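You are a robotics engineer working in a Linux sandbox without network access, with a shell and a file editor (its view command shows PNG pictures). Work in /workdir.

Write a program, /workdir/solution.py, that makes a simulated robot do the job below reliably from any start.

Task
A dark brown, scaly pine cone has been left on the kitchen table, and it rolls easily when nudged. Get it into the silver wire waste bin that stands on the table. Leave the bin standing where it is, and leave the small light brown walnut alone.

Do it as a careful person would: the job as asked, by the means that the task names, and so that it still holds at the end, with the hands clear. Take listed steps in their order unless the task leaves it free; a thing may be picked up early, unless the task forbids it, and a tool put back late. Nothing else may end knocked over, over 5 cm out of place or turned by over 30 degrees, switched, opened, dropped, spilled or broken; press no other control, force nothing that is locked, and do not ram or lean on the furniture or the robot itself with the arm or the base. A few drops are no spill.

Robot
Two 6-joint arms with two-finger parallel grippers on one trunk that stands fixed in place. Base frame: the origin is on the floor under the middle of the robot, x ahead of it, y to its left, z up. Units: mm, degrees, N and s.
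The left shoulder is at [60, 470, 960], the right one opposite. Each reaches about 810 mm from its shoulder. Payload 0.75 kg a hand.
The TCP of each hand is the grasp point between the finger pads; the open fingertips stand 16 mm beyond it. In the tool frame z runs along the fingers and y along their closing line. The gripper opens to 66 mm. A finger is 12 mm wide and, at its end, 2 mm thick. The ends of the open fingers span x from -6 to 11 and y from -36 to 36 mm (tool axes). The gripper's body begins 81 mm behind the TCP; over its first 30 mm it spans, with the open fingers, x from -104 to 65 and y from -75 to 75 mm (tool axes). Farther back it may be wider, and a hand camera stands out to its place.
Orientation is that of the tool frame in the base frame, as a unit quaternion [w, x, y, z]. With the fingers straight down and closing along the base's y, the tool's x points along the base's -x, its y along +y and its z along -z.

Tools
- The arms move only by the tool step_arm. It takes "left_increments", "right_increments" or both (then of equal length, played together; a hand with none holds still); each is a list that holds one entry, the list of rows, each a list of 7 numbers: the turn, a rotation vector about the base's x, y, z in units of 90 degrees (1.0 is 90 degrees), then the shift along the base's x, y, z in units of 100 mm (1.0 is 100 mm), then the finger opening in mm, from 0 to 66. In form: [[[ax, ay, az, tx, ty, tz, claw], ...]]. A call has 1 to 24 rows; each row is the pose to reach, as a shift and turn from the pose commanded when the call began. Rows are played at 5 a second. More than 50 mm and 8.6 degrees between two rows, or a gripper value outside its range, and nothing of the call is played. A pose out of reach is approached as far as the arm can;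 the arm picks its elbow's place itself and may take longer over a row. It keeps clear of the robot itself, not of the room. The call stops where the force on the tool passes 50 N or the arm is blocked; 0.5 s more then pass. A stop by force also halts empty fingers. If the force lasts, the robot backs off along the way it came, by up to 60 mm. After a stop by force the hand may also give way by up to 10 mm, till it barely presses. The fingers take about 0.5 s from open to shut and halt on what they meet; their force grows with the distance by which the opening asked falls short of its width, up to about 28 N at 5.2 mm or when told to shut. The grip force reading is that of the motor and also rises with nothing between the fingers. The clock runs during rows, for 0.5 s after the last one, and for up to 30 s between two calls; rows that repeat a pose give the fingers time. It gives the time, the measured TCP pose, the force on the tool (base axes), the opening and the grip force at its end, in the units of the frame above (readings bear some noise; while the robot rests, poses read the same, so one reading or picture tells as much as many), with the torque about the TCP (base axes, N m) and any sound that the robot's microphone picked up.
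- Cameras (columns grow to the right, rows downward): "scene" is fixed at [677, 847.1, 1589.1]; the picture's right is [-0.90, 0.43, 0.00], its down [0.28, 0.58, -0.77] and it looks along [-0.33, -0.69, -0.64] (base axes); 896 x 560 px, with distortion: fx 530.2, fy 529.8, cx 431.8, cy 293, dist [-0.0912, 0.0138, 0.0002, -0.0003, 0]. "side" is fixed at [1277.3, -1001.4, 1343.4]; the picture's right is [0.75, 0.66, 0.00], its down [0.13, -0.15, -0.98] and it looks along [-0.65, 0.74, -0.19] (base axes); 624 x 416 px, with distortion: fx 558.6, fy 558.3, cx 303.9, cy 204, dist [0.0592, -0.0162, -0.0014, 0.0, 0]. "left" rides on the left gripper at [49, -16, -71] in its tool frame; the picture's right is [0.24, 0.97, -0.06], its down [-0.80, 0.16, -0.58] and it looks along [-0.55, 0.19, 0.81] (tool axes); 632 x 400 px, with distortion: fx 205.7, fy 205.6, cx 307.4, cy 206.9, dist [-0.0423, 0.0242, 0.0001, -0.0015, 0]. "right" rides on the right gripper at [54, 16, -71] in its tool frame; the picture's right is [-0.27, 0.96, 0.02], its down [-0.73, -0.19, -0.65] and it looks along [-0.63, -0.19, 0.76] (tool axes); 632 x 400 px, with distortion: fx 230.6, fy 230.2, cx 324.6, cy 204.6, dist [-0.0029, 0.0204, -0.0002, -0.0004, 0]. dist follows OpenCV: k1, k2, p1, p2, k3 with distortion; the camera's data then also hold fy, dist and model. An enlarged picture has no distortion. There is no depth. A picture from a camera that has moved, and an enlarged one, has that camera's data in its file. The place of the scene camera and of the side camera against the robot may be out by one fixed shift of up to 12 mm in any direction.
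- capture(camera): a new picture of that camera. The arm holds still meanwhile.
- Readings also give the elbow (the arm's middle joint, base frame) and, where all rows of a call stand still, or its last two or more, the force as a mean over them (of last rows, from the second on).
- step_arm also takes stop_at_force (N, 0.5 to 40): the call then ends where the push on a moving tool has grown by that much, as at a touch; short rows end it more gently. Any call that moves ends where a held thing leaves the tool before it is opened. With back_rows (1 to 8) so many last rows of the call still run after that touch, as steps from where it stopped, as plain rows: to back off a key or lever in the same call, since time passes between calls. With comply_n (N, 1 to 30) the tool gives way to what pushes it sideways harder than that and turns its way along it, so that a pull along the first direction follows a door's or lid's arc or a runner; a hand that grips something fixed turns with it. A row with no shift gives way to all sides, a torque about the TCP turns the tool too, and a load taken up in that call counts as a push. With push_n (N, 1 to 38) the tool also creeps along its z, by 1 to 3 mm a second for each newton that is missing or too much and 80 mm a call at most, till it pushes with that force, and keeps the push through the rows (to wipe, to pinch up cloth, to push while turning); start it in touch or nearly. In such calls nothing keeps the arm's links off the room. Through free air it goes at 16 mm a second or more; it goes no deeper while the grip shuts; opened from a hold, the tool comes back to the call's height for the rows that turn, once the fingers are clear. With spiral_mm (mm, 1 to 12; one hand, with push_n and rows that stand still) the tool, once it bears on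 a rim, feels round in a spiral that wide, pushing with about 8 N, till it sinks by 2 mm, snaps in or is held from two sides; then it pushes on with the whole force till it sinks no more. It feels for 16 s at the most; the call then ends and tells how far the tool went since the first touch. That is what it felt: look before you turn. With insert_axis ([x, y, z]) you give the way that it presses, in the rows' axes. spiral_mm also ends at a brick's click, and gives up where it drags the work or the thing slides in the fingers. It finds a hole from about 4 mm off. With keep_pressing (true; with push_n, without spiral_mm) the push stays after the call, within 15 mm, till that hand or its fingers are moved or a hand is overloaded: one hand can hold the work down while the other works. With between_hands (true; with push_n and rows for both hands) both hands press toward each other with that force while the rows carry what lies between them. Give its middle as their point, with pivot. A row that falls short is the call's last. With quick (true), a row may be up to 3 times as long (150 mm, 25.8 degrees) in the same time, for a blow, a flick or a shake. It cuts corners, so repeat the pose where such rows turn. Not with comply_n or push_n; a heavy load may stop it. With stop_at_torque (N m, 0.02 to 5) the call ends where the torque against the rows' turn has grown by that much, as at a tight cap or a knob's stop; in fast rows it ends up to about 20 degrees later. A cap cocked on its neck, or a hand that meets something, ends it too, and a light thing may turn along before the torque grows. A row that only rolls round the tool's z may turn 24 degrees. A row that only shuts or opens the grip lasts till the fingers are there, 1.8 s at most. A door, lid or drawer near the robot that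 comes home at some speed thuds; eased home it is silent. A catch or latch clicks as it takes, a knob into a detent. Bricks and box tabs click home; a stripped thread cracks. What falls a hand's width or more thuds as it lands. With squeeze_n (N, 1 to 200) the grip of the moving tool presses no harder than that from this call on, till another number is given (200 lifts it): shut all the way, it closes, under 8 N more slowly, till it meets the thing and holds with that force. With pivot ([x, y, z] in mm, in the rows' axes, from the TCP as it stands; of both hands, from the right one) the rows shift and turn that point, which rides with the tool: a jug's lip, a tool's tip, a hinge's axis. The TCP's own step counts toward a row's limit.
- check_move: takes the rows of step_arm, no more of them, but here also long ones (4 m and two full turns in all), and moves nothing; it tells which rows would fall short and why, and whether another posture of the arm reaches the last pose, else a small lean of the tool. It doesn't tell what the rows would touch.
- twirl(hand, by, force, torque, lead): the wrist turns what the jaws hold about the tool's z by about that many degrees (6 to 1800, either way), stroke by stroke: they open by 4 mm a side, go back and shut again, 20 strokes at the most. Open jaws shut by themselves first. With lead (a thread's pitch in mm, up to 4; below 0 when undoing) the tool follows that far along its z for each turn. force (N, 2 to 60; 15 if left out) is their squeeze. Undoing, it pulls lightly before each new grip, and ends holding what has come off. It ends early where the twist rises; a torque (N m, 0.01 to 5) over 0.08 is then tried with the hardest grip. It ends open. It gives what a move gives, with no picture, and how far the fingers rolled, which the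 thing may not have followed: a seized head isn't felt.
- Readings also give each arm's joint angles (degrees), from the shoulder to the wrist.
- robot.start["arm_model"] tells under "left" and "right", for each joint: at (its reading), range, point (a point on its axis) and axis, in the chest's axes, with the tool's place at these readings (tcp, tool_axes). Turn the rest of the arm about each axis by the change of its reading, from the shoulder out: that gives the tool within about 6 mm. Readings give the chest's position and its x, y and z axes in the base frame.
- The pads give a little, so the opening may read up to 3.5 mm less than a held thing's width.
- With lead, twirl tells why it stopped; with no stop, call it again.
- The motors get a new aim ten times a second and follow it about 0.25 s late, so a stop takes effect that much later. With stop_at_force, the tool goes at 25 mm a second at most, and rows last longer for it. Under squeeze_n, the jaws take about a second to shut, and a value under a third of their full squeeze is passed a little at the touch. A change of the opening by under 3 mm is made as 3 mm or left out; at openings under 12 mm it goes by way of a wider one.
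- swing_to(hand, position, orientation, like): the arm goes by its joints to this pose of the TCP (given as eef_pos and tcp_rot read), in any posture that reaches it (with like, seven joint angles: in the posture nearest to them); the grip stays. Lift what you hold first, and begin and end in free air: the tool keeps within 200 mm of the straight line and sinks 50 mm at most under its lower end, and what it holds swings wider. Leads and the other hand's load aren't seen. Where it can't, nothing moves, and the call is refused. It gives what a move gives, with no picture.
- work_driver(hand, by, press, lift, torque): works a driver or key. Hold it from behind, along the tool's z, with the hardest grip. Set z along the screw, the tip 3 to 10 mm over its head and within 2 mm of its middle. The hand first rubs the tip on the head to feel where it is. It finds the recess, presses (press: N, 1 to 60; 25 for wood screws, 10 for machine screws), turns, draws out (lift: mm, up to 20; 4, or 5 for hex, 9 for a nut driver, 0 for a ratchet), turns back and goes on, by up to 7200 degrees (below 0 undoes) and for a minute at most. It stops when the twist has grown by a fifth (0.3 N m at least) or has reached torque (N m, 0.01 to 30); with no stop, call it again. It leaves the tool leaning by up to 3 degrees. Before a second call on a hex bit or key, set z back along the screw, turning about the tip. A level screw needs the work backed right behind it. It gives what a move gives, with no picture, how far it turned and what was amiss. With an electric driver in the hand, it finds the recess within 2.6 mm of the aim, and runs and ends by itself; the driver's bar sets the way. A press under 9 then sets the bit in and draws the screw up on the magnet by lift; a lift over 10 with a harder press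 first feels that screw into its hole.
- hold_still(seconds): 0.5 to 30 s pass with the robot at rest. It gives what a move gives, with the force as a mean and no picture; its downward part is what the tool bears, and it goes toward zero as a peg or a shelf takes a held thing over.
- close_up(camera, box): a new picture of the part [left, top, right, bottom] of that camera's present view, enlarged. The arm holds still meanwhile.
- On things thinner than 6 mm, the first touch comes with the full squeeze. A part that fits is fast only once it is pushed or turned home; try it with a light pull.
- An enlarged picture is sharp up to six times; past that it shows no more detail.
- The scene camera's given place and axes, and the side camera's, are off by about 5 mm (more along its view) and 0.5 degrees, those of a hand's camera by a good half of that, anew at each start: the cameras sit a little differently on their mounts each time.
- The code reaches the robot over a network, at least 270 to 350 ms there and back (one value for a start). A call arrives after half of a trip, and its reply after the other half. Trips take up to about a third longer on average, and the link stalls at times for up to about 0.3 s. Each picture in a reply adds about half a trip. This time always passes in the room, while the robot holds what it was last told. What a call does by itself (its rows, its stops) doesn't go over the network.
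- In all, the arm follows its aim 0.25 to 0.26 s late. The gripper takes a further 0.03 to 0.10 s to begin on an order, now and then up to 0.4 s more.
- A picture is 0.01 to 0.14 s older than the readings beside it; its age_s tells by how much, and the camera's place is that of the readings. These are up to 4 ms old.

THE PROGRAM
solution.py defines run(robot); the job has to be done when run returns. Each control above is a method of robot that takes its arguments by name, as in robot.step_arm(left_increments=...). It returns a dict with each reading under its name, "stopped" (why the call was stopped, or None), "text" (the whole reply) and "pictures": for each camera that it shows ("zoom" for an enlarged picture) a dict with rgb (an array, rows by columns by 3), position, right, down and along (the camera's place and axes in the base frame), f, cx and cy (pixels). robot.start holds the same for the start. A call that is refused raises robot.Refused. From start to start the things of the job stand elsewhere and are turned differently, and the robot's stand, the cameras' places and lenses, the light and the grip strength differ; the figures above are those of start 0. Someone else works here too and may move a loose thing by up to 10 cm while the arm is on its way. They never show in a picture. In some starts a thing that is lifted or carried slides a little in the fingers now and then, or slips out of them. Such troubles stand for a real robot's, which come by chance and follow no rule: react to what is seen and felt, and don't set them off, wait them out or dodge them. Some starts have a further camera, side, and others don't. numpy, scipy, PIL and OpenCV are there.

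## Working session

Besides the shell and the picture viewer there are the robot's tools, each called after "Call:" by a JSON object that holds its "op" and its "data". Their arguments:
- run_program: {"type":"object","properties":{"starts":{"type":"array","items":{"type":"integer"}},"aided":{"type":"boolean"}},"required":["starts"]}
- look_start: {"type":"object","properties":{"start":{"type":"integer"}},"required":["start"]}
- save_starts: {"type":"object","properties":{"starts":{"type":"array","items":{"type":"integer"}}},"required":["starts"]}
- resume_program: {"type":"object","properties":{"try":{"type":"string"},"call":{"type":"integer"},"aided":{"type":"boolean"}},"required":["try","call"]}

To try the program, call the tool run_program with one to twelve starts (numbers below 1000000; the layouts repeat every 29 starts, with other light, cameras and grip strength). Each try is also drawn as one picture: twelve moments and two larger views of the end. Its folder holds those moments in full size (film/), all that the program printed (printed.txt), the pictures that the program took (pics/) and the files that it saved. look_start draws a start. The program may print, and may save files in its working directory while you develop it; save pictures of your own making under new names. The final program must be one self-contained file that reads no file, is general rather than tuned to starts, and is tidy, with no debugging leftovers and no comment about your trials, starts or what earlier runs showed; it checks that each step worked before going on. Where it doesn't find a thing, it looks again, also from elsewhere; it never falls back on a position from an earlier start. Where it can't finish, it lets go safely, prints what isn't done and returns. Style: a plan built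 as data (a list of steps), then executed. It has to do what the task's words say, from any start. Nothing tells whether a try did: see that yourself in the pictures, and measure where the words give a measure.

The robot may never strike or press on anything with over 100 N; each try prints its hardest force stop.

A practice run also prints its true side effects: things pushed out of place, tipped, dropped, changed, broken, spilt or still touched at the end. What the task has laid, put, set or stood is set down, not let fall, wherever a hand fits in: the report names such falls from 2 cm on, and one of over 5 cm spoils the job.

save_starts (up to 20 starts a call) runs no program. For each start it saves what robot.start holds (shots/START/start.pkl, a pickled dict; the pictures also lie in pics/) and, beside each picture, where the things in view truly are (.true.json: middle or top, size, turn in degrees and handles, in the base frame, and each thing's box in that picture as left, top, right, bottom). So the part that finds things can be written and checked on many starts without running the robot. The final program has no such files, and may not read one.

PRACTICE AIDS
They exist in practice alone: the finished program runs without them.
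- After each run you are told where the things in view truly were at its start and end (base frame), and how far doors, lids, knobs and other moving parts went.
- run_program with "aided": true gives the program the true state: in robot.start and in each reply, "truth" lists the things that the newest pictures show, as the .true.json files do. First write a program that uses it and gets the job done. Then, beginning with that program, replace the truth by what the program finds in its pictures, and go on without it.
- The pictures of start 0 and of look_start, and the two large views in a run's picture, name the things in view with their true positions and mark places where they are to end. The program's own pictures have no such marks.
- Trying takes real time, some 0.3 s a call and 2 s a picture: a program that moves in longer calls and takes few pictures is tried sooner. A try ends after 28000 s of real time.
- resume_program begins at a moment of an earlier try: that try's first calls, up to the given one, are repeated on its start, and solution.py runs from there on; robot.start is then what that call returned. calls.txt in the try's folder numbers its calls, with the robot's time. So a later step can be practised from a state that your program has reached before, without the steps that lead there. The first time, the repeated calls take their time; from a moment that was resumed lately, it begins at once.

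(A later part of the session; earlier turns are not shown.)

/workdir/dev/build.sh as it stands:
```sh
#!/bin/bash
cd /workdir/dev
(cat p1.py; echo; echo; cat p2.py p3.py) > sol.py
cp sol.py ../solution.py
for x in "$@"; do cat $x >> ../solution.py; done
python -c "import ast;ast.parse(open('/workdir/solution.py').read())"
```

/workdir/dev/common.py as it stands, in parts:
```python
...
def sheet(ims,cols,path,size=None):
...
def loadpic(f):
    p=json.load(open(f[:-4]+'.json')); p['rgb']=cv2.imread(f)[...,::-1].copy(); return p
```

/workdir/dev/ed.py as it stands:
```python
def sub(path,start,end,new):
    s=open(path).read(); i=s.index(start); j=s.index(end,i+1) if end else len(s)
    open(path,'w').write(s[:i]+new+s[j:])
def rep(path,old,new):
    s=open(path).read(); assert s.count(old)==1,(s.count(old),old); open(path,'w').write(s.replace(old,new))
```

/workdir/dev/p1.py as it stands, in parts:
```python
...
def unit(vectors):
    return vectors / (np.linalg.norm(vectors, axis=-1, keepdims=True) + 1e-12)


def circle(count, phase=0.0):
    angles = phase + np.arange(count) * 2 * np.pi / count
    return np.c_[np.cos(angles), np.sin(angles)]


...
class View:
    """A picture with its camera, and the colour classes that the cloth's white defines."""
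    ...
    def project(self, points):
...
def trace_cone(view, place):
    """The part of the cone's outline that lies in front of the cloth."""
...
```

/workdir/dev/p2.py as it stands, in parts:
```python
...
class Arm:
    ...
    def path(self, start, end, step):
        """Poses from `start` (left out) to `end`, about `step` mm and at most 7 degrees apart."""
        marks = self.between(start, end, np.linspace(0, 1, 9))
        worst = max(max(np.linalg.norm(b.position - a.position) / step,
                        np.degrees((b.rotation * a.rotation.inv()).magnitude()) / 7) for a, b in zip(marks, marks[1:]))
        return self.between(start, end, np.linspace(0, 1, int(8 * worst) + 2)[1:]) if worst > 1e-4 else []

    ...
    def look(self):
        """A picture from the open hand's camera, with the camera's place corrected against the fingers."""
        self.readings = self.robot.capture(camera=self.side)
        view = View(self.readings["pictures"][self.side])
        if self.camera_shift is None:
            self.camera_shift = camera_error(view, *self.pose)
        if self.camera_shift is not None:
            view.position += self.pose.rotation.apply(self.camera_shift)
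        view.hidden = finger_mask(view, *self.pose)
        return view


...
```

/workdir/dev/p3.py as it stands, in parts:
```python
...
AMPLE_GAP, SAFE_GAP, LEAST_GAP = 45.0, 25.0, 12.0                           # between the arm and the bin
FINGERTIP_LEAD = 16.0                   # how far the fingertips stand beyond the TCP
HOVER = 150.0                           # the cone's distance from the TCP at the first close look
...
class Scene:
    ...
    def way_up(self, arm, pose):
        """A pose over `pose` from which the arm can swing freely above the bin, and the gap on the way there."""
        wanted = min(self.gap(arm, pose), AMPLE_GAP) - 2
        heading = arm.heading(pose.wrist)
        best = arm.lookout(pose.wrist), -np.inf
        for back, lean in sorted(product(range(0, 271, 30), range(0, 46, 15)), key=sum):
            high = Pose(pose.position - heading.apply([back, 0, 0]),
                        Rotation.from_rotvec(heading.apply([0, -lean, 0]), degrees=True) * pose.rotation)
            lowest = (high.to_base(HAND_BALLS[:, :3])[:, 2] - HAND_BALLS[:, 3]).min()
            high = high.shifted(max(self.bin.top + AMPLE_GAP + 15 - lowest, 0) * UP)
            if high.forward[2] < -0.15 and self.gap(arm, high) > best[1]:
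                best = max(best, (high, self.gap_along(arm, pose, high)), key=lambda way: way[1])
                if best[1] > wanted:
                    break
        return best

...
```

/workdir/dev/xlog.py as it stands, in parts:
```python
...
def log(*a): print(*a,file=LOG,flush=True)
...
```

Call:
{"op": "run_program", "data": {"starts": [1,2,5,13,17,23,27,28]}}

```text
start 1: the program crashed; ended at 3 s after 3 calls; force stops 0; side effects: none; picture: runs/010_start1/film.png
truly, at the start (base frame, mm): pine cone middle [581.0, -32.0, 793.0], turned 33.0 degrees; wire waste basket middle [502.0, 234.0, 899.0], turned -8.0 degrees
truly, at the end (base frame, mm): pine cone middle [581.0, -32.0, 793.0], turned 33.0 degrees; wire waste basket middle [502.0, 234.0, 899.0], turned -8.0 degrees
Traceback (most recent call last):
  File "solution.py", line 1045, in run
    execute(job, delivery_plan)
    ~~~~~~~^^^^^^^^^^^^^^^^^^^^
  File "solution.py", line 1029, in execute
    step.action(*step.arguments)
    ~~~~~~~~~~~^^^^^^^^^^^^^^^^^
  File "solution.py", line 1058, in g
    try: r=f(self,*a)
           ~^^^^^^^^^
  File "solution.py", line 809, in clear_hand
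    arm.move(self.scene.way_up(arm, arm.commanded)[0], step=25)
             ~~~~~~~~~~~~~~~~~^^^^^^^^^^^^^^^^^^^^
  File "solution.py", line 686, in way_up
    best = max(best, (high, self.gap_along(arm, pose, high)), key=lambda way: way[1])
                            ~~~~~~~~~~~~~~^^^^^^^^^^^^^^^^^
  File "solution.py", line 673, in gap_along
    return min(self.gap(arm, pose) for pose in arm.path(start, end, 25))
ValueError: min() iterable argument is empty

start 2: the program crashed; ended at 4 s after 3 calls; force stops 0; side effects: none; picture: runs/010_start2/film.png
truly, at the start (base frame, mm): pine cone middle [598.0, 260.0, 781.0], turned -116.0 degrees; wire waste basket middle [533.0, 1.0, 877.0], turned -144.0 degrees
truly, at the end (base frame, mm): pine cone middle [598.0, 260.0, 781.0], turned -116.0 degrees; wire waste basket middle [533.0, 1.0, 877.0], turned -144.0 degrees; walnut middle [344.0, 338.0, 759.0], turned -134.0 degrees
Traceback (most recent call last):
  File "solution.py", line 1045, in run
    execute(job, delivery_plan)
    ~~~~~~~^^^^^^^^^^^^^^^^^^^^
  File "solution.py", line 1029, in execute
    step.action(*step.arguments)
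    ~~~~~~~~~~~^^^^^^^^^^^^^^^^^
  File "solution.py", line 1058, in g
    try: r=f(self,*a)
           ~^^^^^^^^^
  File "solution.py", line 809, in clear_hand
    arm.move(self.scene.way_up(arm, arm.commanded)[0], step=25)
             ~~~~~~~~~~~~~~~~~^^^^^^^^^^^^^^^^^^^^
  File "solution.py", line 686, in way_up
    best = max(best, (high, self.gap_along(arm, pose, high)), key=lambda way: way[1])
                            ~~~~~~~~~~~~~~^^^^^^^^^^^^^^^^^
  File "solution.py", line 673, in gap_along
    return min(self.gap(arm, pose) for pose in arm.path(start, end, 25))
ValueError: min() iterable argument is empty

start 5: the program crashed; ended at 5 s after 3 calls; force stops 0; side effects: none; picture: runs/010_start5/film.png
truly, at the start (base frame, mm): pine cone middle [414.0, -30.0, 787.0], turned 113.0 degrees; wire waste basket middle [497.0, 222.0, 890.0], turned 87.0 degrees
truly, at the end (base frame, mm): pine cone middle [414.0, -30.0, 787.0], turned 113.0 degrees; wire waste basket middle [497.0, 222.0, 890.0], turned 87.0 degrees
Traceback (most recent call last):
  File "solution.py", line 1045, in run
    execute(job, delivery_plan)
    ~~~~~~~^^^^^^^^^^^^^^^^^^^^
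  File "solution.py", line 1029, in execute
    step.action(*step.arguments)
    ~~~~~~~~~~~^^^^^^^^^^^^^^^^^
  File "solution.py", line 1058, in g
    try: r=f(self,*a)
           ~^^^^^^^^^
  File "solution.py", line 809, in clear_hand
    arm.move(self.scene.way_up(arm, arm.commanded)[0], step=25)
             ~~~~~~~~~~~~~~~~~^^^^^^^^^^^^^^^^^^^^
  File "solution.py", line 686, in way_up
    best = max(best, (high, self.gap_along(arm, pose, high)), key=lambda way: way[1])
                            ~~~~~~~~~~~~~~^^^^^^^^^^^^^^^^^
  File "solution.py", line 673, in gap_along
    return min(self.gap(arm, pose) for pose in arm.path(start, end, 25))
ValueError: min() iterable argument is empty

start 13: the program crashed; ended at 4 s after 3 calls; force stops 0; side effects: none; picture: runs/010_start13/film.png
truly, at the start (base frame, mm): pine cone middle [254.0, -41.0, 794.0], turned -117.0 degrees; wire waste basket middle [482.0, 344.0, 883.0], turned 92.0 degrees
truly, at the end (base frame, mm): pine cone middle [254.0, -41.0, 794.0], turned -117.0 degrees; wire waste basket middle [482.0, 344.0, 883.0], turned 92.0 degrees
Traceback (most recent call last):
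  File "solution.py", line 1045, in run
    execute(job, delivery_plan)
    ~~~~~~~^^^^^^^^^^^^^^^^^^^^
  File "solution.py", line 1029, in execute
    step.action(*step.arguments)
    ~~~~~~~~~~~^^^^^^^^^^^^^^^^^
  File "solution.py", line 1058, in g
    try: r=f(self,*a)
           ~^^^^^^^^^
  File "solution.py", line 809, in clear_hand
    arm.move(self.scene.way_up(arm, arm.commanded)[0], step=25)
             ~~~~~~~~~~~~~~~~~^^^^^^^^^^^^^^^^^^^^
  File "solution.py", line 686, in way_up
    best = max(best, (high, self.gap_along(arm, pose, high)), key=lambda way: way[1])
                            ~~~~~~~~~~~~~~^^^^^^^^^^^^^^^^^
  File "solution.py", line 673, in gap_along
    return min(self.gap(arm, pose) for pose in arm.path(start, end, 25))
ValueError: min() iterable argument is empty

start 17: the program crashed; ended at 3 s after 3 calls; force stops 0; side effects: none; picture: runs/010_start17/film.png
truly, at the start (base frame, mm): pine cone middle [588.0, -155.0, 781.0], turned 4.0 degrees; wire waste basket middle [541.0, 198.0, 889.0], turned -21.0 degrees
truly, at the end (base frame, mm): pine cone middle [588.0, -155.0, 781.0], turned 4.0 degrees; wire waste basket middle [541.0, 198.0, 889.0], turned -21.0 degrees
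Traceback (most recent call last):
  File "solution.py", line 1045, in run
    execute(job, delivery_plan)
    ~~~~~~~^^^^^^^^^^^^^^^^^^^^
  File "solution.py", line 1029, in execute
    step.action(*step.arguments)
    ~~~~~~~~~~~^^^^^^^^^^^^^^^^^
  File "solution.py", line 1058, in g
    try: r=f(self,*a)
           ~^^^^^^^^^
  File "solution.py", line 809, in clear_hand
    arm.move(self.scene.way_up(arm, arm.commanded)[0], step=25)
             ~~~~~~~~~~~~~~~~~^^^^^^^^^^^^^^^^^^^^
  File "solution.py", line 686, in way_up
    best = max(best, (high, self.gap_along(arm, pose, high)), key=lambda way: way[1])
                            ~~~~~~~~~~~~~~^^^^^^^^^^^^^^^^^
  File "solution.py", line 673, in gap_along
    return min(self.gap(arm, pose) for pose in arm.path(start, end, 25))
ValueError: min() iterable argument is empty

start 23: the program crashed; ended at 4 s after 3 calls; force stops 0; side effects: none; picture: runs/010_start23/film.png
truly, at the start (base frame, mm): pine cone middle [256.0, -74.0, 780.0], turned 29.0 degrees; wire waste basket middle [440.0, 181.0, 876.0], turned 170.0 degrees
truly, at the end (base frame, mm): pine cone middle [256.0, -74.0, 780.0], turned 29.0 degrees; wire waste basket middle [440.0, 181.0, 876.0], turned 170.0 degrees
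Traceback (most recent call last):
  File "solution.py", line 1045, in run
    execute(job, delivery_plan)
    ~~~~~~~^^^^^^^^^^^^^^^^^^^^
  File "solution.py", line 1029, in execute
    step.action(*step.arguments)
    ~~~~~~~~~~~^^^^^^^^^^^^^^^^^
  File "solution.py", line 1058, in g
    try: r=f(self,*a)
           ~^^^^^^^^^
  File "solution.py", line 809, in clear_hand
    arm.move(self.scene.way_up(arm, arm.commanded)[0], step=25)
             ~~~~~~~~~~~~~~~~~^^^^^^^^^^^^^^^^^^^^
  File "solution.py", line 686, in way_up
    best = max(best, (high, self.gap_along(arm, pose, high)), key=lambda way: way[1])
                            ~~~~~~~~~~~~~~^^^^^^^^^^^^^^^^^
  File "solution.py", line 673, in gap_along
    return min(self.gap(arm, pose) for pose in arm.path(start, end, 25))
ValueError: min() iterable argument is empty

start 27: the program crashed; ended at 3 s after 3 calls; force stops 0; side effects: none; picture: runs/010_start27/film.png
truly, at the start (base frame, mm): pine cone middle [528.0, -61.0, 794.0], turned -124.0 degrees; wire waste basket middle [593.0, 237.0, 897.0], turned -79.0 degrees
truly, at the end (base frame, mm): pine cone middle [528.0, -61.0, 794.0], turned -124.0 degrees; wire waste basket middle [593.0, 237.0, 897.0], turned -79.0 degrees
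Traceback (most recent call last):
  File "solution.py", line 1045, in run
    execute(job, delivery_plan)
    ~~~~~~~^^^^^^^^^^^^^^^^^^^^
  File "solution.py", line 1029, in execute
    step.action(*step.arguments)
    ~~~~~~~~~~~^^^^^^^^^^^^^^^^^
  File "solution.py", line 1058, in g
    try: r=f(self,*a)
           ~^^^^^^^^^
  File "solution.py", line 809, in clear_hand
    arm.move(self.scene.way_up(arm, arm.commanded)[0], step=25)
             ~~~~~~~~~~~~~~~~~^^^^^^^^^^^^^^^^^^^^
  File "solution.py", line 686, in way_up
    best = max(best, (high, self.gap_along(arm, pose, high)), key=lambda way: way[1])
                            ~~~~~~~~~~~~~~^^^^^^^^^^^^^^^^^
  File "solution.py", line 673, in gap_along
    return min(self.gap(arm, pose) for pose in arm.path(start, end, 25))
ValueError: min() iterable argument is empty

start 28: the program crashed; ended at 5 s after 3 calls; force stops 0; side effects: none; picture: runs/010_start28/film.png
truly, at the start (base frame, mm): pine cone middle [530.0, -58.0, 794.0], turned 6.0 degrees; wire waste basket middle [471.0, 246.0, 887.0], turned -1.0 degrees
truly, at the end (base frame, mm): pine cone middle [530.0, -58.0, 794.0], turned 6.0 degrees; wire waste basket middle [471.0, 246.0, 887.0], turned -1.0 degrees
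Traceback (most recent call last):
  File "solution.py", line 1045, in run
    execute(job, delivery_plan)
    ~~~~~~~^^^^^^^^^^^^^^^^^^^^
  File "solution.py", line 1029, in execute
    step.action(*step.arguments)
    ~~~~~~~~~~~^^^^^^^^^^^^^^^^^
  File "solution.py", line 1058, in g
    try: r=f(self,*a)
           ~^^^^^^^^^
  File "solution.py", line 809, in clear_hand
    arm.move(self.scene.way_up(arm, arm.commanded)[0], step=25)
             ~~~~~~~~~~~~~~~~~^^^^^^^^^^^^^^^^^^^^
  File "solution.py", line 686, in way_up
    best = max(best, (high, self.gap_along(arm, pose, high)), key=lambda way: way[1])
                            ~~~~~~~~~~~~~~^^^^^^^^^^^^^^^^^
  File "solution.py", line 673, in gap_along
    return min(self.gap(arm, pose) for pose in arm.path(start, end, 25))
ValueError: min() iterable argument is empty
```

```bash
cd /workdir/dev && cat > e1.py <<'EOF'
from ed import *
rep('p3.py','for pose in arm.path(start, end, 25))','for pose in arm.path(start, end, 25) or [end])')
EOF
python e1.py && ./build.sh xlog.py
```

```text
(no output)
```

Call:
{"op": "run_program", "data": {"starts": [17]}}

```text
start 17: the program crashed; ended at 21 s after 8 calls; force stops 0; side effects: none; picture: runs/011_start17/film.png
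truly, at the start (base frame, mm): pine cone middle [588.0, -155.0, 781.0], turned 4.0 degrees; wire waste basket middle [541.0, 198.0, 889.0], turned -21.0 degrees
truly, at the end (base frame, mm): pine cone middle [588.0, -155.0, 781.0], turned 4.0 degrees; wire waste basket middle [541.0, 198.0, 889.0], turned -21.0 degrees; walnut middle [523.0, -269.0, 763.0], turned 6.0 degrees; gingham tablecloth middle [485.0, 36.0, 637.0], its own corners [[112.0, -461.0, 428.0], [852.0, -409.0, 316.0], [715.0, 587.0, 319.0], [47.0, 472.0, 440.0]], 42% lying open
Traceback (most recent call last):
  File "solution.py", line 1045, in run
    execute(job, delivery_plan)
    ~~~~~~~^^^^^^^^^^^^^^^^^^^^
  File "solution.py", line 1029, in execute
    step.action(*step.arguments)
    ~~~~~~~~~~~^^^^^^^^^^^^^^^^^
  File "solution.py", line 1058, in g
    try: r=f(self,*a)
           ~^^^^^^^^^
  File "solution.py", line 859, in hover_over_cone
    in_sight = self.examine_cone(arm)
  File "solution.py", line 864, in examine_cone
    scene, view = self.scene, arm.look()
                              ~~~~~~~~^^
  File "solution.py", line 609, in look
    self.camera_shift = camera_error(view, *self.pose)
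                                            ^^^^^^^^^
  File "solution.py", line 490, in pose
    w, x, y, z = self.readings[f"{self.side}_tcp_rot"]
                 ~~~~~~~~~~~~~^^^^^^^^^^^^^^^^^^^^^^^^
KeyError: 'right_tcp_rot'
```

```bash
cd /workdir/runs; cut -c1-170 011_start17/log.txt
```

```text
clear_hand 0.0s left t=1 [ 333.8  471.4 1189. ] miss [-0.2  1.4 -1. ] w 66.0 
clear_hand 0.0s right t=3 [ 332.5 -470.  1188.5] miss [-1.5  0.  -1.5] w 66.0 
 [bin 0.192] find_bin 5.8s [538.9 192.8 750. ] R130.6 None None
 [blob25 1.00]  [blob13 1.00] find_cone 0.0s cone [ 585. -162.  782.] [0. 0. 1.] wal [ 520. -272.  766.] None
clear_hand 0.0s left t=1 [ 333.8  471.4 1189. ] miss [-0.2  1.4 -1. ] w 66.0 
 [bin 0.188] track_bin 2.3s [538.7 193.3 750. ] R130.6 False None
 [bin 0.178] track_bin 2.3s [539.  192.6 750. ] R130.5 False None
!! hover_over_cone KeyError('right_tcp_rot')
```

```bash
cd /workdir/dev && cat > e1.py <<'EOF'
from ed import *
rep('p2.py','''        self.readings = self.robot.capture(camera=self.side)
        view = View(self.readings["pictures"][self.side])
''','''        self.readings = self.robot.hold_still(seconds=0.5)
        view = View(self.robot.capture(camera=self.side)["pictures"][self.side])
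''')
EOF
python e1.py && ./build.sh xlog.py
```

```text
(no output)
```

Call:
{"op": "run_program", "data": {"starts": [17]}}

```text
start 17: the program ran to its end; ended at 166 s after 89 calls; force stops 0; side effects: none; picture: runs/012_start17/film.png
truly, at the start (base frame, mm): pine cone middle [588.0, -155.0, 781.0], turned 4.0 degrees; wire waste basket middle [541.0, 198.0, 889.0], turned -21.0 degrees
truly, at the end (base frame, mm): pine cone middle [596.0, 232.0, 779.0], turned -122.0 degrees; wire waste basket middle [541.0, 198.0, 889.0], turned -21.0 degrees
Setback: the right hand cannot reach into the bin.
Done: the pine cone lies in the bin.
```

```bash
cd /workdir/runs; cut -c1-170 012_start17/log.txt
```

```text
clear_hand 0.0s left t=1 [ 333.8  471.4 1189. ] miss [-0.2  1.4 -1. ] w 66.0 
clear_hand 0.0s right t=3 [ 332.5 -470.  1188.5] miss [-1.5  0.  -1.5] w 66.0 
 [bin 0.192] find_bin 4.6s [538.9 192.8 750. ] R130.6 None None
 [blob25 1.00]  [blob13 1.00] find_cone 0.0s cone [ 585. -162.  782.] [0. 0. 1.] wal [ 520. -272.  766.] None
clear_hand 0.0s left t=1 [ 333.8  471.4 1189. ] miss [-0.2  1.4 -1. ] w 66.0 
 [bin 0.187] track_bin 2.1s [538.7 193.2 750. ] R130.6 False None
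 [bin 0.177] track_bin 2.3s [538.7 193.3 750. ] R130.6 False None
 [blob25 1.00]  [blob13 0.32]  m0.59 m0.54 m0.54 m0.59 m0.85 m0.99 m0.53 [bin 0.179] track_bin 2.3s [539. 193. 750.] R130.5 False None
 [blob25 1.00]  [blob13 0.25]  m0.48 m0.50 m0.55 m0.55 m0.80 m0.66 m0.43hover_over_cone 7.9s right t=26 [ 552.3 -173.5  902.7] miss [ -3.8  -2.8 -25.2] w 66.0  cone [ 584
   creep 5s [ 4.  0. 90.] miss [-3.1 -1.8 -2.3] tilt 15.0
   fit n48 m0.47 R32.0 sl0.88 [ 584.2 -156.1  779.8] [0. 0. 1.] [2.7 0.7 0.8]
   creep 4s [ 4.  0. 55.] miss [0.3 0.2 0.2] tilt 15.5
   fit n48 m0.45 R32.1 sl0.90 [ 585.4 -157.   779. ] [ 0. -0.  1.] [2.4 1.  0.8]
   creep 2s [ 4.  0. 42.] miss [0.3 0.3 0.2] tilt 15.5
   fit n48 m0.43 R32.2 sl0.91 [ 585.8 -157.7  778.2] [ 0. -0.  1.] [2.5 0.8 0.8]
 [blob25 1.00] calibrate 0.0s [541.  195.  750.1] R130.5 None [2. 2. 0.] cone [ 585.8 -157.7  778.2] [ 0. -0.  1.] wal [ 520. -272.  766.] Posture(tilt=15, yaw=0, roll=0)
close_in 0.3s right t=40 [ 579.9 -161.5  820.7] miss [-4.5  1.7 -5.4] w 66.0 
   creep 2s [24.   0.  34.8] miss [1.2 0.4 0.2] tilt 20.8
   creep 2s [26.   0.  16.8] miss [-0.5  0.1 -0.9] tilt 21.5
   creep 1s [22.   0.  -0.2] miss [-2.3  0.4  1.3] tilt 20.7
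   creep 2s [ 4.   0.  -0.2] miss [2.3 0.2 0.7] tilt 17.0
straddle_cone 0.0s right t=48 [ 591.5 -156.8  780.5] miss [-3.2  1.  -6.3] w 66.0 
   grip 0.0 60.0 
grip_cone 0.0s right t=50 [ 589.4 -158.   779.9] miss [-5.6  1.  -6.9] w 60.0 
lift_cone 0.0s right t=55 [ 600.1 -153.3 1095.3] miss [  6.   -0.3 -28.9] w 60.0 
!! carry_to_bin Setback('the right hand cannot reach into the bin')
clear_hand 0.0s left t=1 [ 333.8  471.4 1189. ] miss [-0.2  1.4 -1. ] w 66.0 
clear_hand 0.0s right t=55 [ 600.1 -153.3 1095.3] miss [  6.   -0.3 -28.9] w 60.0 
 [bin 0.152] find_bin 5.5s [541.1 194.8 750.1] R130.4 None [2. 2. 0.]
find_cone 0.0s cone [ 585.8 -157.7  778.2] [ 0. -0.  1.] wal [ 520. -272.  766.] Posture(tilt=15, yaw=0, roll=0)
   creep 7s [ 4.   0.  -0.2] miss [-1.2  3.4 -1.7] tilt 13.3
   grip 66.0 66.0 
   creep 2s [22.   0.  -0.2] miss [-2.9  0.2 -0.9] tilt 18.2
   creep 3s [26.   0.  16.8] miss [ 0.6  0.1 -1.2] tilt 19.5
   creep 2s [24.   0.  34.8] miss [ 1.7  0.4 -1. ] tilt 18.3
set_cone_down 0.1s right t=82 [340.7   9.9 829.4] miss [ -4.5   0.3 -23. ] w 66.0 
clear_hand 0.0s right t=92 [ 338.9 -465.8 1187.4] miss [ 5.   4.1 -2.6] w 66.0 
 [bin 0.190] track_bin 2.3s [540.9 194.6 750.1] R130.5 False [2. 2. 0.]
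 [bin 0.185] track_bin 2.3s [540.9 194.6 750.1] R130.5 False [2. 2. 0.]
 [blob25 1.00]  [blob13 1.00]  m0.54 m0.57 m0.50 m0.52 m0.56 m0.52 m0.50hover_over_cone 4.9s left t=105 [328.1  -1.3 925.8] miss [-3.8 -2.3 -2.4] w 66.0  cone [328.   10.
   creep 5s [ 4.  0. 90.] miss [-0.2 -0.4  1.3] tilt 1.2
   fit n48 m0.51 R32.1 sl0.96 [329.4   9.8 776.8] [-0. -0.  1.] [-0.7  1.5  0.1]
   creep 6s [ 4.  0. 55.] miss [-0.9 -0.4  1.3] tilt 1.3
   fit n48 m0.43 R32.2 sl0.94 [330.6  10.3 777. ] [-0.  0.  1.] [-0.8  1.6  0.1]
   creep 4s [ 4.  0. 42.] miss [-0.4  0.1 -2.6] tilt 0.7
   fit n48 m0.47 R32.3 sl0.93 [331.3  10.5 776.1] [-0.  0.  1.] [-0.9  1.6  0.1]
 [blob25 1.00] calibrate 0.0s [537.9 197.6 747. ] R130.5 None [-1.  5.  0.] cone [331.3  10.5 776.1] [-0.  0.  1.] wal [ 518.  -262.5  766.1] Posture(tilt=0, yaw=0, roll=
close_in 0.3s left t=123 [332.9   6.9 816.4] miss [-3.4 -1.8 -2.4] w 66.0 
   creep 3s [-16.    0.   33.9] miss [-1.2 -0.3  1.6] tilt 5.8
   creep 2s [-18.    0.   15.9] miss [0.9 0.4 2.6] tilt 6.4
   creep 2s [-14.    0.   -1.1] miss [-0.8 -0.1 -0.3] tilt 6.0
   creep 3s [ 4.   0.  -1.1] miss [-0.2 -0.3 -2.3] tilt 0.5
straddle_cone 0.0s left t=132 [334.6   8.  772.7] miss [-5.5 -1.4 -2.4] w 66.0 
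   grip 0.0 61.4 
grip_cone 0.0s left t=134 [335.7   6.5 772.6] miss [-3.6 -1.2 -2.5] w 61.4 
lift_cone 0.0s left t=140 [ 339.6   -0.2 1092.5] miss [  4.1  -1.3 -27.3] w 61.2 
 [bin 0.171] track_bin 2.1s [536.8 200.8 747. ] R131.0 False [-1.  5.  0.]
carry_to_bin 2.2s left t=142 [ 583.7  172.9 1120.3] miss [-2.4  1.2 -0.8] w 61.2 
lower_into_bin 0.1s left t=150 [582.8 174.9 938.7] miss [-2.   0.  -1.2] w 61.2 
   grip 66.0 66.0 thud
   grip 0.0 0.0 
let_cone_go 0.0s left t=157 [582.9 174.1 938.8] miss [-1.5 -0.6 -1.1] w 0.0 
   grip 66.0 66.0 
clear_hand 0.0s left t=166 [ 340.8  468.7 1185.5] miss [ 6.8 -1.3 -4.5] w 66.0 
clear_hand 0.0s right t=92 [ 338.9 -465.8 1187.4] miss [ 5.   4.1 -2.6] w 66.0 
 [bin 0.187] find_bin 5.4s [536.8 200.7 747. ] R131.1 None [-1.  5.  0.]
 [blob25 0.70]  [blob13 0.35] find_cone 0.0s cone [600. 228. 779.] [0. 0. 1.] wal [ 518.  -262.5  766.1] Posture(tilt=0, yaw=0, roll=0)
```

```bash
cd /workdir/dev && cat > e1.py <<'EOF'
from ed import *
rep('p3.py','self.bin.top + AMPLE_GAP + 15 - lowest','self.bin.top + AMPLE_GAP + SAG - lowest')
rep('p3.py','FINGERTIP_LEAD = 16.0 ','SAG = 25.0                              # a rising hand comes to rest about this far below its command\nFINGERTIP_LEAD = 16.0 ')
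EOF
python e1.py && ./build.sh xlog.py
```

```text
(no output)
```

Call:
{"op": "run_program", "data": {"starts": [59,63,64,67,69,71,73,77,78,81,85,86]}}

```text
start 59: the program ran to its end; ended at 189 s after 106 calls; force stops 0; side effects: none; picture: runs/013_start59/film.png
truly, at the start (base frame, mm): pine cone middle [581.0, -32.0, 793.0], turned 33.0 degrees; wire waste basket middle [502.0, 234.0, 899.0], turned -8.0 degrees
truly, at the end (base frame, mm): pine cone middle [550.0, 196.0, 798.0], turned 81.0 degrees; wire waste basket middle [503.0, 234.0, 899.0], turned -8.0 degrees
Done: the pine cone lies in the bin.

start 63: the program ran to its end; ended at 181 s after 100 calls; force stops 0; side effects: none; picture: runs/013_start63/film.png
truly, at the start (base frame, mm): pine cone middle [414.0, -30.0, 787.0], turned 113.0 degrees; wire waste basket middle [497.0, 222.0, 890.0], turned 87.0 degrees
truly, at the end (base frame, mm): pine cone middle [545.0, 208.0, 779.0], turned -106.0 degrees; wire waste basket middle [497.0, 222.0, 890.0], turned 87.0 degrees
Setback: the right hand cannot reach into the bin.
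Done: the pine cone lies in the bin.

start 64: the program ran to its end; ended at 94 s after 48 calls; force stops 0; side effects: none; picture: runs/013_start64/film.png
truly, at the start (base frame, mm): pine cone middle [666.0, 390.0, 786.0], turned 40.0 degrees; wire waste basket middle [451.0, -30.0, 895.0], turned -170.0 degrees
truly, at the end (base frame, mm): pine cone middle [474.0, 2.0, 783.0], turned -23.0 degrees; wire waste basket middle [451.0, -30.0, 895.0], turned -170.0 degrees
Done: the pine cone lies in the bin.

start 67: the program ran to its end; ended at 87 s after 46 calls; force stops 0; side effects: none; picture: runs/013_start67/film.png
truly, at the start (base frame, mm): pine cone middle [423.0, -176.0, 793.0], turned -166.0 degrees; wire waste basket middle [422.0, 198.0, 890.0], turned 48.0 degrees; walnut middle [440.0, -371.0, 774.0], turned 1.0 degrees
truly, at the end (base frame, mm): pine cone middle [381.0, 149.0, 797.0], turned -136.0 degrees; wire waste basket middle [421.0, 197.0, 890.0], turned 48.0 degrees; walnut middle [440.0, -371.0, 774.0], turned 1.0 degrees
Done: the pine cone lies in the bin.

start 69: the program ran to its end; ended at 85 s after 43 calls; force stops 0; side effects: none; picture: runs/013_start69/film.png
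truly, at the start (base frame, mm): pine cone middle [644.0, -722.0, 796.0], turned 79.0 degrees; wire waste basket middle [370.0, -845.0, 897.0], turned 114.0 degrees
truly, at the end (base frame, mm): pine cone middle [404.0, -887.0, 801.0], turned 56.0 degrees; wire waste basket middle [370.0, -845.0, 897.0], turned 114.0 degrees
Done: the pine cone lies in the bin.

start 71: the program ran to its end; ended at 94 s after 50 calls; force stops 0; side effects: none; picture: runs/013_start71/film.png
truly, at the start (base frame, mm): pine cone middle [254.0, -41.0, 794.0], turned -117.0 degrees; wire waste basket middle [482.0, 344.0, 883.0], turned 92.0 degrees
truly, at the end (base frame, mm): pine cone middle [465.0, 356.0, 789.0], turned 102.0 degrees; wire waste basket middle [484.0, 344.0, 883.0], turned 92.0 degrees
Done: the pine cone lies in the bin.

start 73: the program ran to its end; ended at 89 s after 44 calls; force stops 0; side effects: none; picture: runs/013_start73/film.png
truly, at the start (base frame, mm): pine cone middle [587.0, 134.0, 797.0], turned 34.0 degrees; wire waste basket middle [779.0, 465.0, 904.0], turned -10.0 degrees
truly, at the end (base frame, mm): pine cone middle [724.0, 464.0, 790.0], turned 96.0 degrees; wire waste basket middle [779.0, 465.0, 904.0], turned -10.0 degrees
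Done: the pine cone lies in the bin.

start 77: the program ran to its end; ended at 84 s after 41 calls; force stops 0; side effects: none; picture: runs/013_start77/film.png
truly, at the start (base frame, mm): pine cone middle [291.0, -329.0, 789.0], turned -54.0 degrees; wire waste basket middle [425.0, 133.0, 895.0], turned 77.0 degrees
truly, at the end (base frame, mm): pine cone middle [420.0, 109.0, 785.0], turned -35.0 degrees; wire waste basket middle [425.0, 133.0, 895.0], turned 77.0 degrees; walnut middle [378.0, -411.0, 771.0], turned 1.0 degrees
Done: the pine cone lies in the bin.

start 78: the program ran to its end; ended at 94 s after 48 calls; force stops 0; side effects: none; picture: runs/013_start78/film.png
truly, at the start (base frame, mm): pine cone middle [484.0, -90.0, 789.0], turned -148.0 degrees; wire waste basket middle [554.0, 167.0, 883.0], turned 46.0 degrees
truly, at the end (base frame, mm): pine cone middle [492.0, 158.0, 791.0], turned -113.0 degrees; wire waste basket middle [553.0, 166.0, 883.0], turned 46.0 degrees
Done: the pine cone lies in the bin.

start 81: the program ran to its end; ended at 96 s after 51 calls; force stops 0; side effects: none; picture: runs/013_start81/film.png
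truly, at the start (base frame, mm): pine cone middle [256.0, -74.0, 780.0], turned 29.0 degrees; wire waste basket middle [440.0, 181.0, 876.0], turned 170.0 degrees
truly, at the end (base frame, mm): pine cone middle [393.0, 171.0, 779.0], turned -33.0 degrees; wire waste basket middle [439.0, 180.0, 876.0], turned 170.0 degrees
Done: the pine cone lies in the bin.

start 85: the program ran to its end; ended at 288 s after 168 calls; force stops 0; side effects: none; picture: runs/013_start85/film.png
truly, at the start (base frame, mm): pine cone middle [528.0, -61.0, 794.0], turned -124.0 degrees; wire waste basket middle [593.0, 237.0, 897.0], turned -79.0 degrees
truly, at the end (base frame, mm): pine cone middle [631.0, 185.0, 788.0], turned 92.0 degrees; wire waste basket middle [593.0, 237.0, 897.0], turned -79.0 degrees
Setback: the fingers did not close on the cone's widest part.
Done: the pine cone lies in the bin.

start 86: the program ran to its end; ended at 169 s after 98 calls; force stops 0; side effects: none; picture: runs/013_start86/film.png
truly, at the start (base frame, mm): pine cone middle [530.0, -58.0, 794.0], turned 6.0 degrees; wire waste basket middle [471.0, 246.0, 887.0], turned -1.0 degrees
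truly, at the end (base frame, mm): pine cone middle [428.0, 268.0, 784.0], turned 53.0 degrees; wire waste basket middle [471.0, 246.0, 887.0], turned -1.0 degrees
Done: the pine cone lies in the bin.
```

```bash
cd /workdir/dev && cat > summ.py <<'EOF'
import sys,glob,re
for d in sorted(glob.glob(f'/workdir/runs/{sys.argv[1]}*')):
    s=open(d+'/log.txt').read()
    w=[m[0][:2]+m[1] for m in re.findall(r'(grip_cone|lift_cone|carry_to_bin|lower_into_bin) .* w ([\d.]+)',s)]
    R=[m for m in re.findall(r'fit (n\d+ m[\d.]+ R[\d.]+).*\n.*calibrate',s)]
    po=[','.join(m) for m in re.findall(r'calibrate.*tilt=(-?\d+), yaw=(-?\d+), roll=(-?\d+)',s)]
    last=re.findall(r'blob25 ([\d.-]+)',s.strip().split('\n')[-1])
    b=min(map(float,re.findall(r'\[bin ([\d.]+)',s)))
    print(d.split('start')[1],po,R,' '.join(w),'final',last,'minbin',b)
EOF
python summ.py 013; cut -c1-230 ../runs/013_start85/log.txt | grep -v "clear_hand\|creep.*ZZZ" | head -48
```

```text
59 ['35,0,0', '0,0,0'] ['n41 m0.94 R35.3', 'n48 m0.36 R33.4'] gr61.8 li61.8 gr59.8 li59.8 ca59.8 lo59.8 final ['0.67'] minbin 0.182
63 ['10,0,0', '5,0,60'] ['n48 m0.45 R29.5', 'n48 m0.43 R29.4'] gr52.4 li52.4 gr54.2 li54.2 ca54.2 lo54.2 final ['0.62'] minbin 0.235
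64 ['15,0,0'] ['n48 m0.37 R33.1'] gr62.5 li62.5 ca62.5 lo62.5 final ['0.81'] minbin 0.178
67 ['0,0,0'] ['n48 m0.47 R28.9'] gr50.8 li50.8 ca50.8 lo50.8 final ['0.63'] minbin 0.164
69 ['25,0,0'] ['n46 m0.49 R32.9'] gr62.7 li61.0 ca61.0 lo61.0 final ['0.65'] minbin 0.15
71 ['0,0,90'] ['n42 m0.42 R33.9'] gr59.8 li58.4 ca55.4 lo55.4 final ['0.77'] minbin 0.177
73 ['20,0,0'] ['n48 m0.40 R30.6'] gr53.8 li53.8 ca53.8 lo53.8 final ['0.74'] minbin 0.143
77 ['0,0,0'] ['n48 m0.45 R28.8'] gr56.8 li56.6 ca56.6 lo56.6 final ['0.78'] minbin 0.184
78 ['25,0,0'] ['n48 m0.46 R32.4'] gr56.9 li55.9 ca55.9 lo54.8 final ['0.99'] minbin 0.135
81 ['0,0,-90'] ['n45 m0.43 R33.3'] gr63.0 li63.0 ca63.0 lo63.0 final ['0.69'] minbin 0.215
85 ['50,0,0', '5,0,-60', '0,0,0'] ['n36 m1.20 R36.7', 'n48 m0.47 R29.3', 'n48 m0.43 R31.1'] gr56.6 li56.6 gr55.4 li55.4 ca55.4 lo55.4 final ['0.63'] minbin 0.229
86 ['20,0,0', '0,0,0'] ['n48 m0.45 R29.4', 'n48 m0.44 R28.9'] gr53.0 li53.0 gr54.7 li54.7 ca54.7 lo54.7 final ['0.74'] minbin 0.195
 [bin 0.246] find_bin 5.2s [599.7 262.5 750. ] R131.5 None None
 [blob25 1.00]  [blob13 1.00] find_cone 0.0s cone [534. -42. 782.] [0. 0. 1.] wal [ 630.7 -195.3  766. ] None
 [bin 0.240] track_bin 2.2s [599.8 262.6 750. ] R131.5 False None
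 [bin 0.244] track_bin 2.3s [599.8 262.5 750. ] R131.5 False None
 [blob25 0.96]  [blob13 0.65]  m0.52 m0.91 m0.91 m1.41 m1.41 m0.86 m0.87 [bin 0.243] track_bin 2.2s [599.8 262.6 750. ] R131.5 False None
 [blob25 0.94]  [blob13 0.22]  m0.54 m0.61 m0.63 m0.61 m0.62 m0.74 m0.81hover_over_cone 7.6s left t=28 [466.   22.2 880.9] miss [-1.9 -0.2 -0.6] w 66.0  cone [532.9 -54.3 782. ] [0. 0. 1.] wal [ 641.2 -204.   766. ] Posture(tilt=5
   creep 5s [ 4.  0. 90.] miss [-2.  -1.1 -1.4] tilt 49.4
   fit n29 m0.60 R31.4 sl1.04 [537.4 -55.8 779.7] [0.1 0.  1. ] [ 0.7  1.6 -0.7]
   creep 2s [ 4.  0. 55.] miss [0.9 0.3 0. ] tilt 50.4
   fit n31 m0.74 R31.5 sl1.01 [537.4 -55.8 780.5] [ 0.1 -0.   1. ] [ 0.8  1.4 -0.5]
   creep 2s [ 4.  0. 42.] miss [0.9 0.1 0.1] tilt 50.4
   fit n36 m1.20 R36.7 sl0.67 [559.1 -72.1 763. ] [-0.4 -0.1  0.9] [ 0.5  2.4 -1.4]
 [blob25 1.00] calibrate 0.0s [626.8 223.6 736.2] R131.5 None [ 27. -39.   0.] cone [559.1 -72.1 763. ] [-0.4 -0.1  0.9] wal [ 641.2 -204.   766. ] Posture(tilt=50, yaw=0, roll=0)
close_in 0.2s left t=42 [517.9 -34.3 811.3] miss [-4.4  0.1 -6.6] w 66.0 
   creep 4s [24.   0.  36.2] miss [ 1.7 -0.1  0.1] tilt 57.6
   creep 2s [26.   0.  18.2] miss [-0.3 -0.1  0.8] tilt 58.2
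   creep 11s [22.   0.   1.2] miss [-0.4  0.5 -1. ] tilt 58.1
   creep 15s [4.  0.  1.2] miss [ 2.4 -1.   6.8] tilt 51.3
straddle_cone 0.1s left t=74 [561.3 -68.8 775. ] miss [0. 0. 0.] w 65.8 
   grip 0.0 48.2 
   grip 66.0 65.8 
!! grip_cone Setback("the fingers did not close on the cone's widest part")
 [bin 0.244] find_bin 6.2s [625.5 235.5 736.2] R133.2 None [ 27. -39.   0.]
 [blob25 0.95]  [blob13 1.00] find_cone 0.0s cone [ 555.6 -142.8  768.2] [0. 0. 1.] wal [ 642.3 -199.5  752.2] Posture(tilt=50, yaw=0, roll=0)
 [bin 0.239] track_bin 2.6s [625.6 235.4 736.2] R133.3 False [ 27. -39.   0.]
 [bin 0.244] track_bin 2.5s [625.5 235.5 736.2] R133.3 False [ 27. -39.   0.]
 [blob25 0.94]  [blob13 1.00]  [bin 0.242] track_bin 2.4s [625.5 235.5 736.2] R133.3 False [ 27. -39.   0.]
 [blob25 0.94]  [blob13 0.62]  m1.13 m1.81 m1.10 m1.10 m0.90 m0.53 m0.52 [bin 0.243] track_bin 2.3s [625.6 235.3 736.2] R133.3 False [ 27. -39.   0.]
 [blob25 0.95]  [blob13 1.00]  m1.43 m1.97 m1.03 m1.04 m1.03 m0.53 m0.52hover_over_cone 10.9s right t=122 [ 514.2 -132.4  893.2] miss [ -5.1   1.4 -24.6] w 66.0  cone [ 529.7 -123.6  768.2] [ 0.1 -1.  -0.3] wal [ 629.7 -183.6  752
   creep 6s [ 4.  0. 90.] miss [3.2 1.6 5. ] tilt 6.3
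   fit n48 m0.52 R29.6 sl1.05 [ 526.4 -129.6  788.4] [ 0.1 -1.  -0.3] [ 0.6 -0.3 -0. ]
   creep 4s [ 4.  0. 55.] miss [-0.5 -0.9 -1.8] tilt 4.9
   fit n48 m0.48 R29.2 sl1.06 [ 525.7 -130.   790.2] [ 0.1 -1.  -0.3] [ 0.1 -0.7  0. ]
   creep 5s [ 4.  0. 42.] miss [ 0.  -0.1 -2.4] tilt 4.8
   fit n48 m0.47 R29.3 sl1.05 [ 525.7 -129.6  789.7] [ 0.1 -1.  -0.2] [-0.1 -0.6 -0. ]
 [blob25 0.98] calibrate 0.0s [589.6 259.3 760.4] R133.3 None [ -9. -15.   0.] cone [ 525.7 -129.6  789.7] [ 0.1 -1.  -0.2] wal [ 629.7 -183.6  752.2] Posture(tilt=5, yaw=0, roll=-60)
close_in 0.3s right t=141 [ 523.1 -128.5  829.8] miss [-4.5  1.7 -4.4] w 66.0 
   creep 12s [-16.    0.   33.7] miss [-0.2  0.4 -0.6] tilt 2.3
   creep 5s [-18.    0.   15.7] miss [-1.1 -0.5 -1. ] tilt 1.7
   creep 2s [-14.    0.   -1.3] miss [-1.2  0.  -0.7] tilt 2.3
   creep 6s [ 4.   0.  -1.3] miss [ 1.5 -0.1 -1.5] tilt 5.1
straddle_cone 0.1s right t=166 [ 524.7 -123.9  787.2] miss [-3.9 -1.1 -5.2] w 66.0 
   grip 0.0 56.6 
grip_cone 0.0s right t=168 [ 524.6 -123.8  787.2] miss [-3.9 -1.  -5.2] w 56.6 
lift_cone 0.0s right t=173 [ 532.2 -115.7 1118.4] miss [  7.    1.  -30.1] w 56.6 
   creep 2s [ 4.   0.  -1.3] miss [-0.8 -0.   1. ] tilt 4.6
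   grip 66.0 66.0 
   creep 5s [-14.    0.   -1.3] miss [-1.8 -0.1 -0.4] tilt 1.8
```

```bash
cd /workdir/dev && ls ../runs/013_start85/pics | grep png | head -20 | tr '\n' ' '; ls ../runs/013_start59/pics | grep png | head -14| tr '\n' ' '; cat > t_tr.py <<'EOF'
import sys,re
from common import *
from p1 import *
ims=[]
for run,h,ks,pl in (('013_start85','left',(2,3,4),(537.4,-55.8,780.5)),('013_start59','right',(1,2,3),None),('008_start4','right',(1,2,3),(339,-65,783))):
    fs=sorted(glob.glob(f'/workdir/runs/{run}/pics/*_{h}.png'))[1:]
    if pl is None: pl=[float(x) for x in re.search(r'fit n.*?\[(.*?)\]',open(f'/workdir/runs/{run}/log.txt').read()).group(1).split()]
    for k in ks:
        pic=loadpic(fs[k]);v=View(pic);o=trace_cone(v,np.array(pl))
        im=pic['rgb'].copy();im[~v.cloth]//=2;im[v.dark_brown,0]+=40
        for n in o.normals:
            r=unit(pl-v.position);r=r-n*(r@n);u=v.project(v.position+100*r);cv2.circle(im,tuple(int(round(x)) for x in u),2,(255,0,255),-1)
        ims.append(im[:300])
sheet(ims,3,'v.png')
EOF
python t_tr.py
```

```text
000_left.png 000_right.png 000_scene.png 000_side.png 003_scene.png 006_scene.png 009_scene.png 011_left.png 014_scene.png 016_left.png 021_left.png 025_left.png 028_left.png 067_scene.png 070_scene.png 073_scene.png 075_right.png 078_scene.png 080_right.png 083_scene.png 000_left.png 000_right.png 000_scene.png 000_side.png 003_scene.png 006_scene.png 008_scene.png 010_right.png 015_right.png 022_right.png 026_right.png 074_scene.png 076_scene.png 078_left.png 
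```

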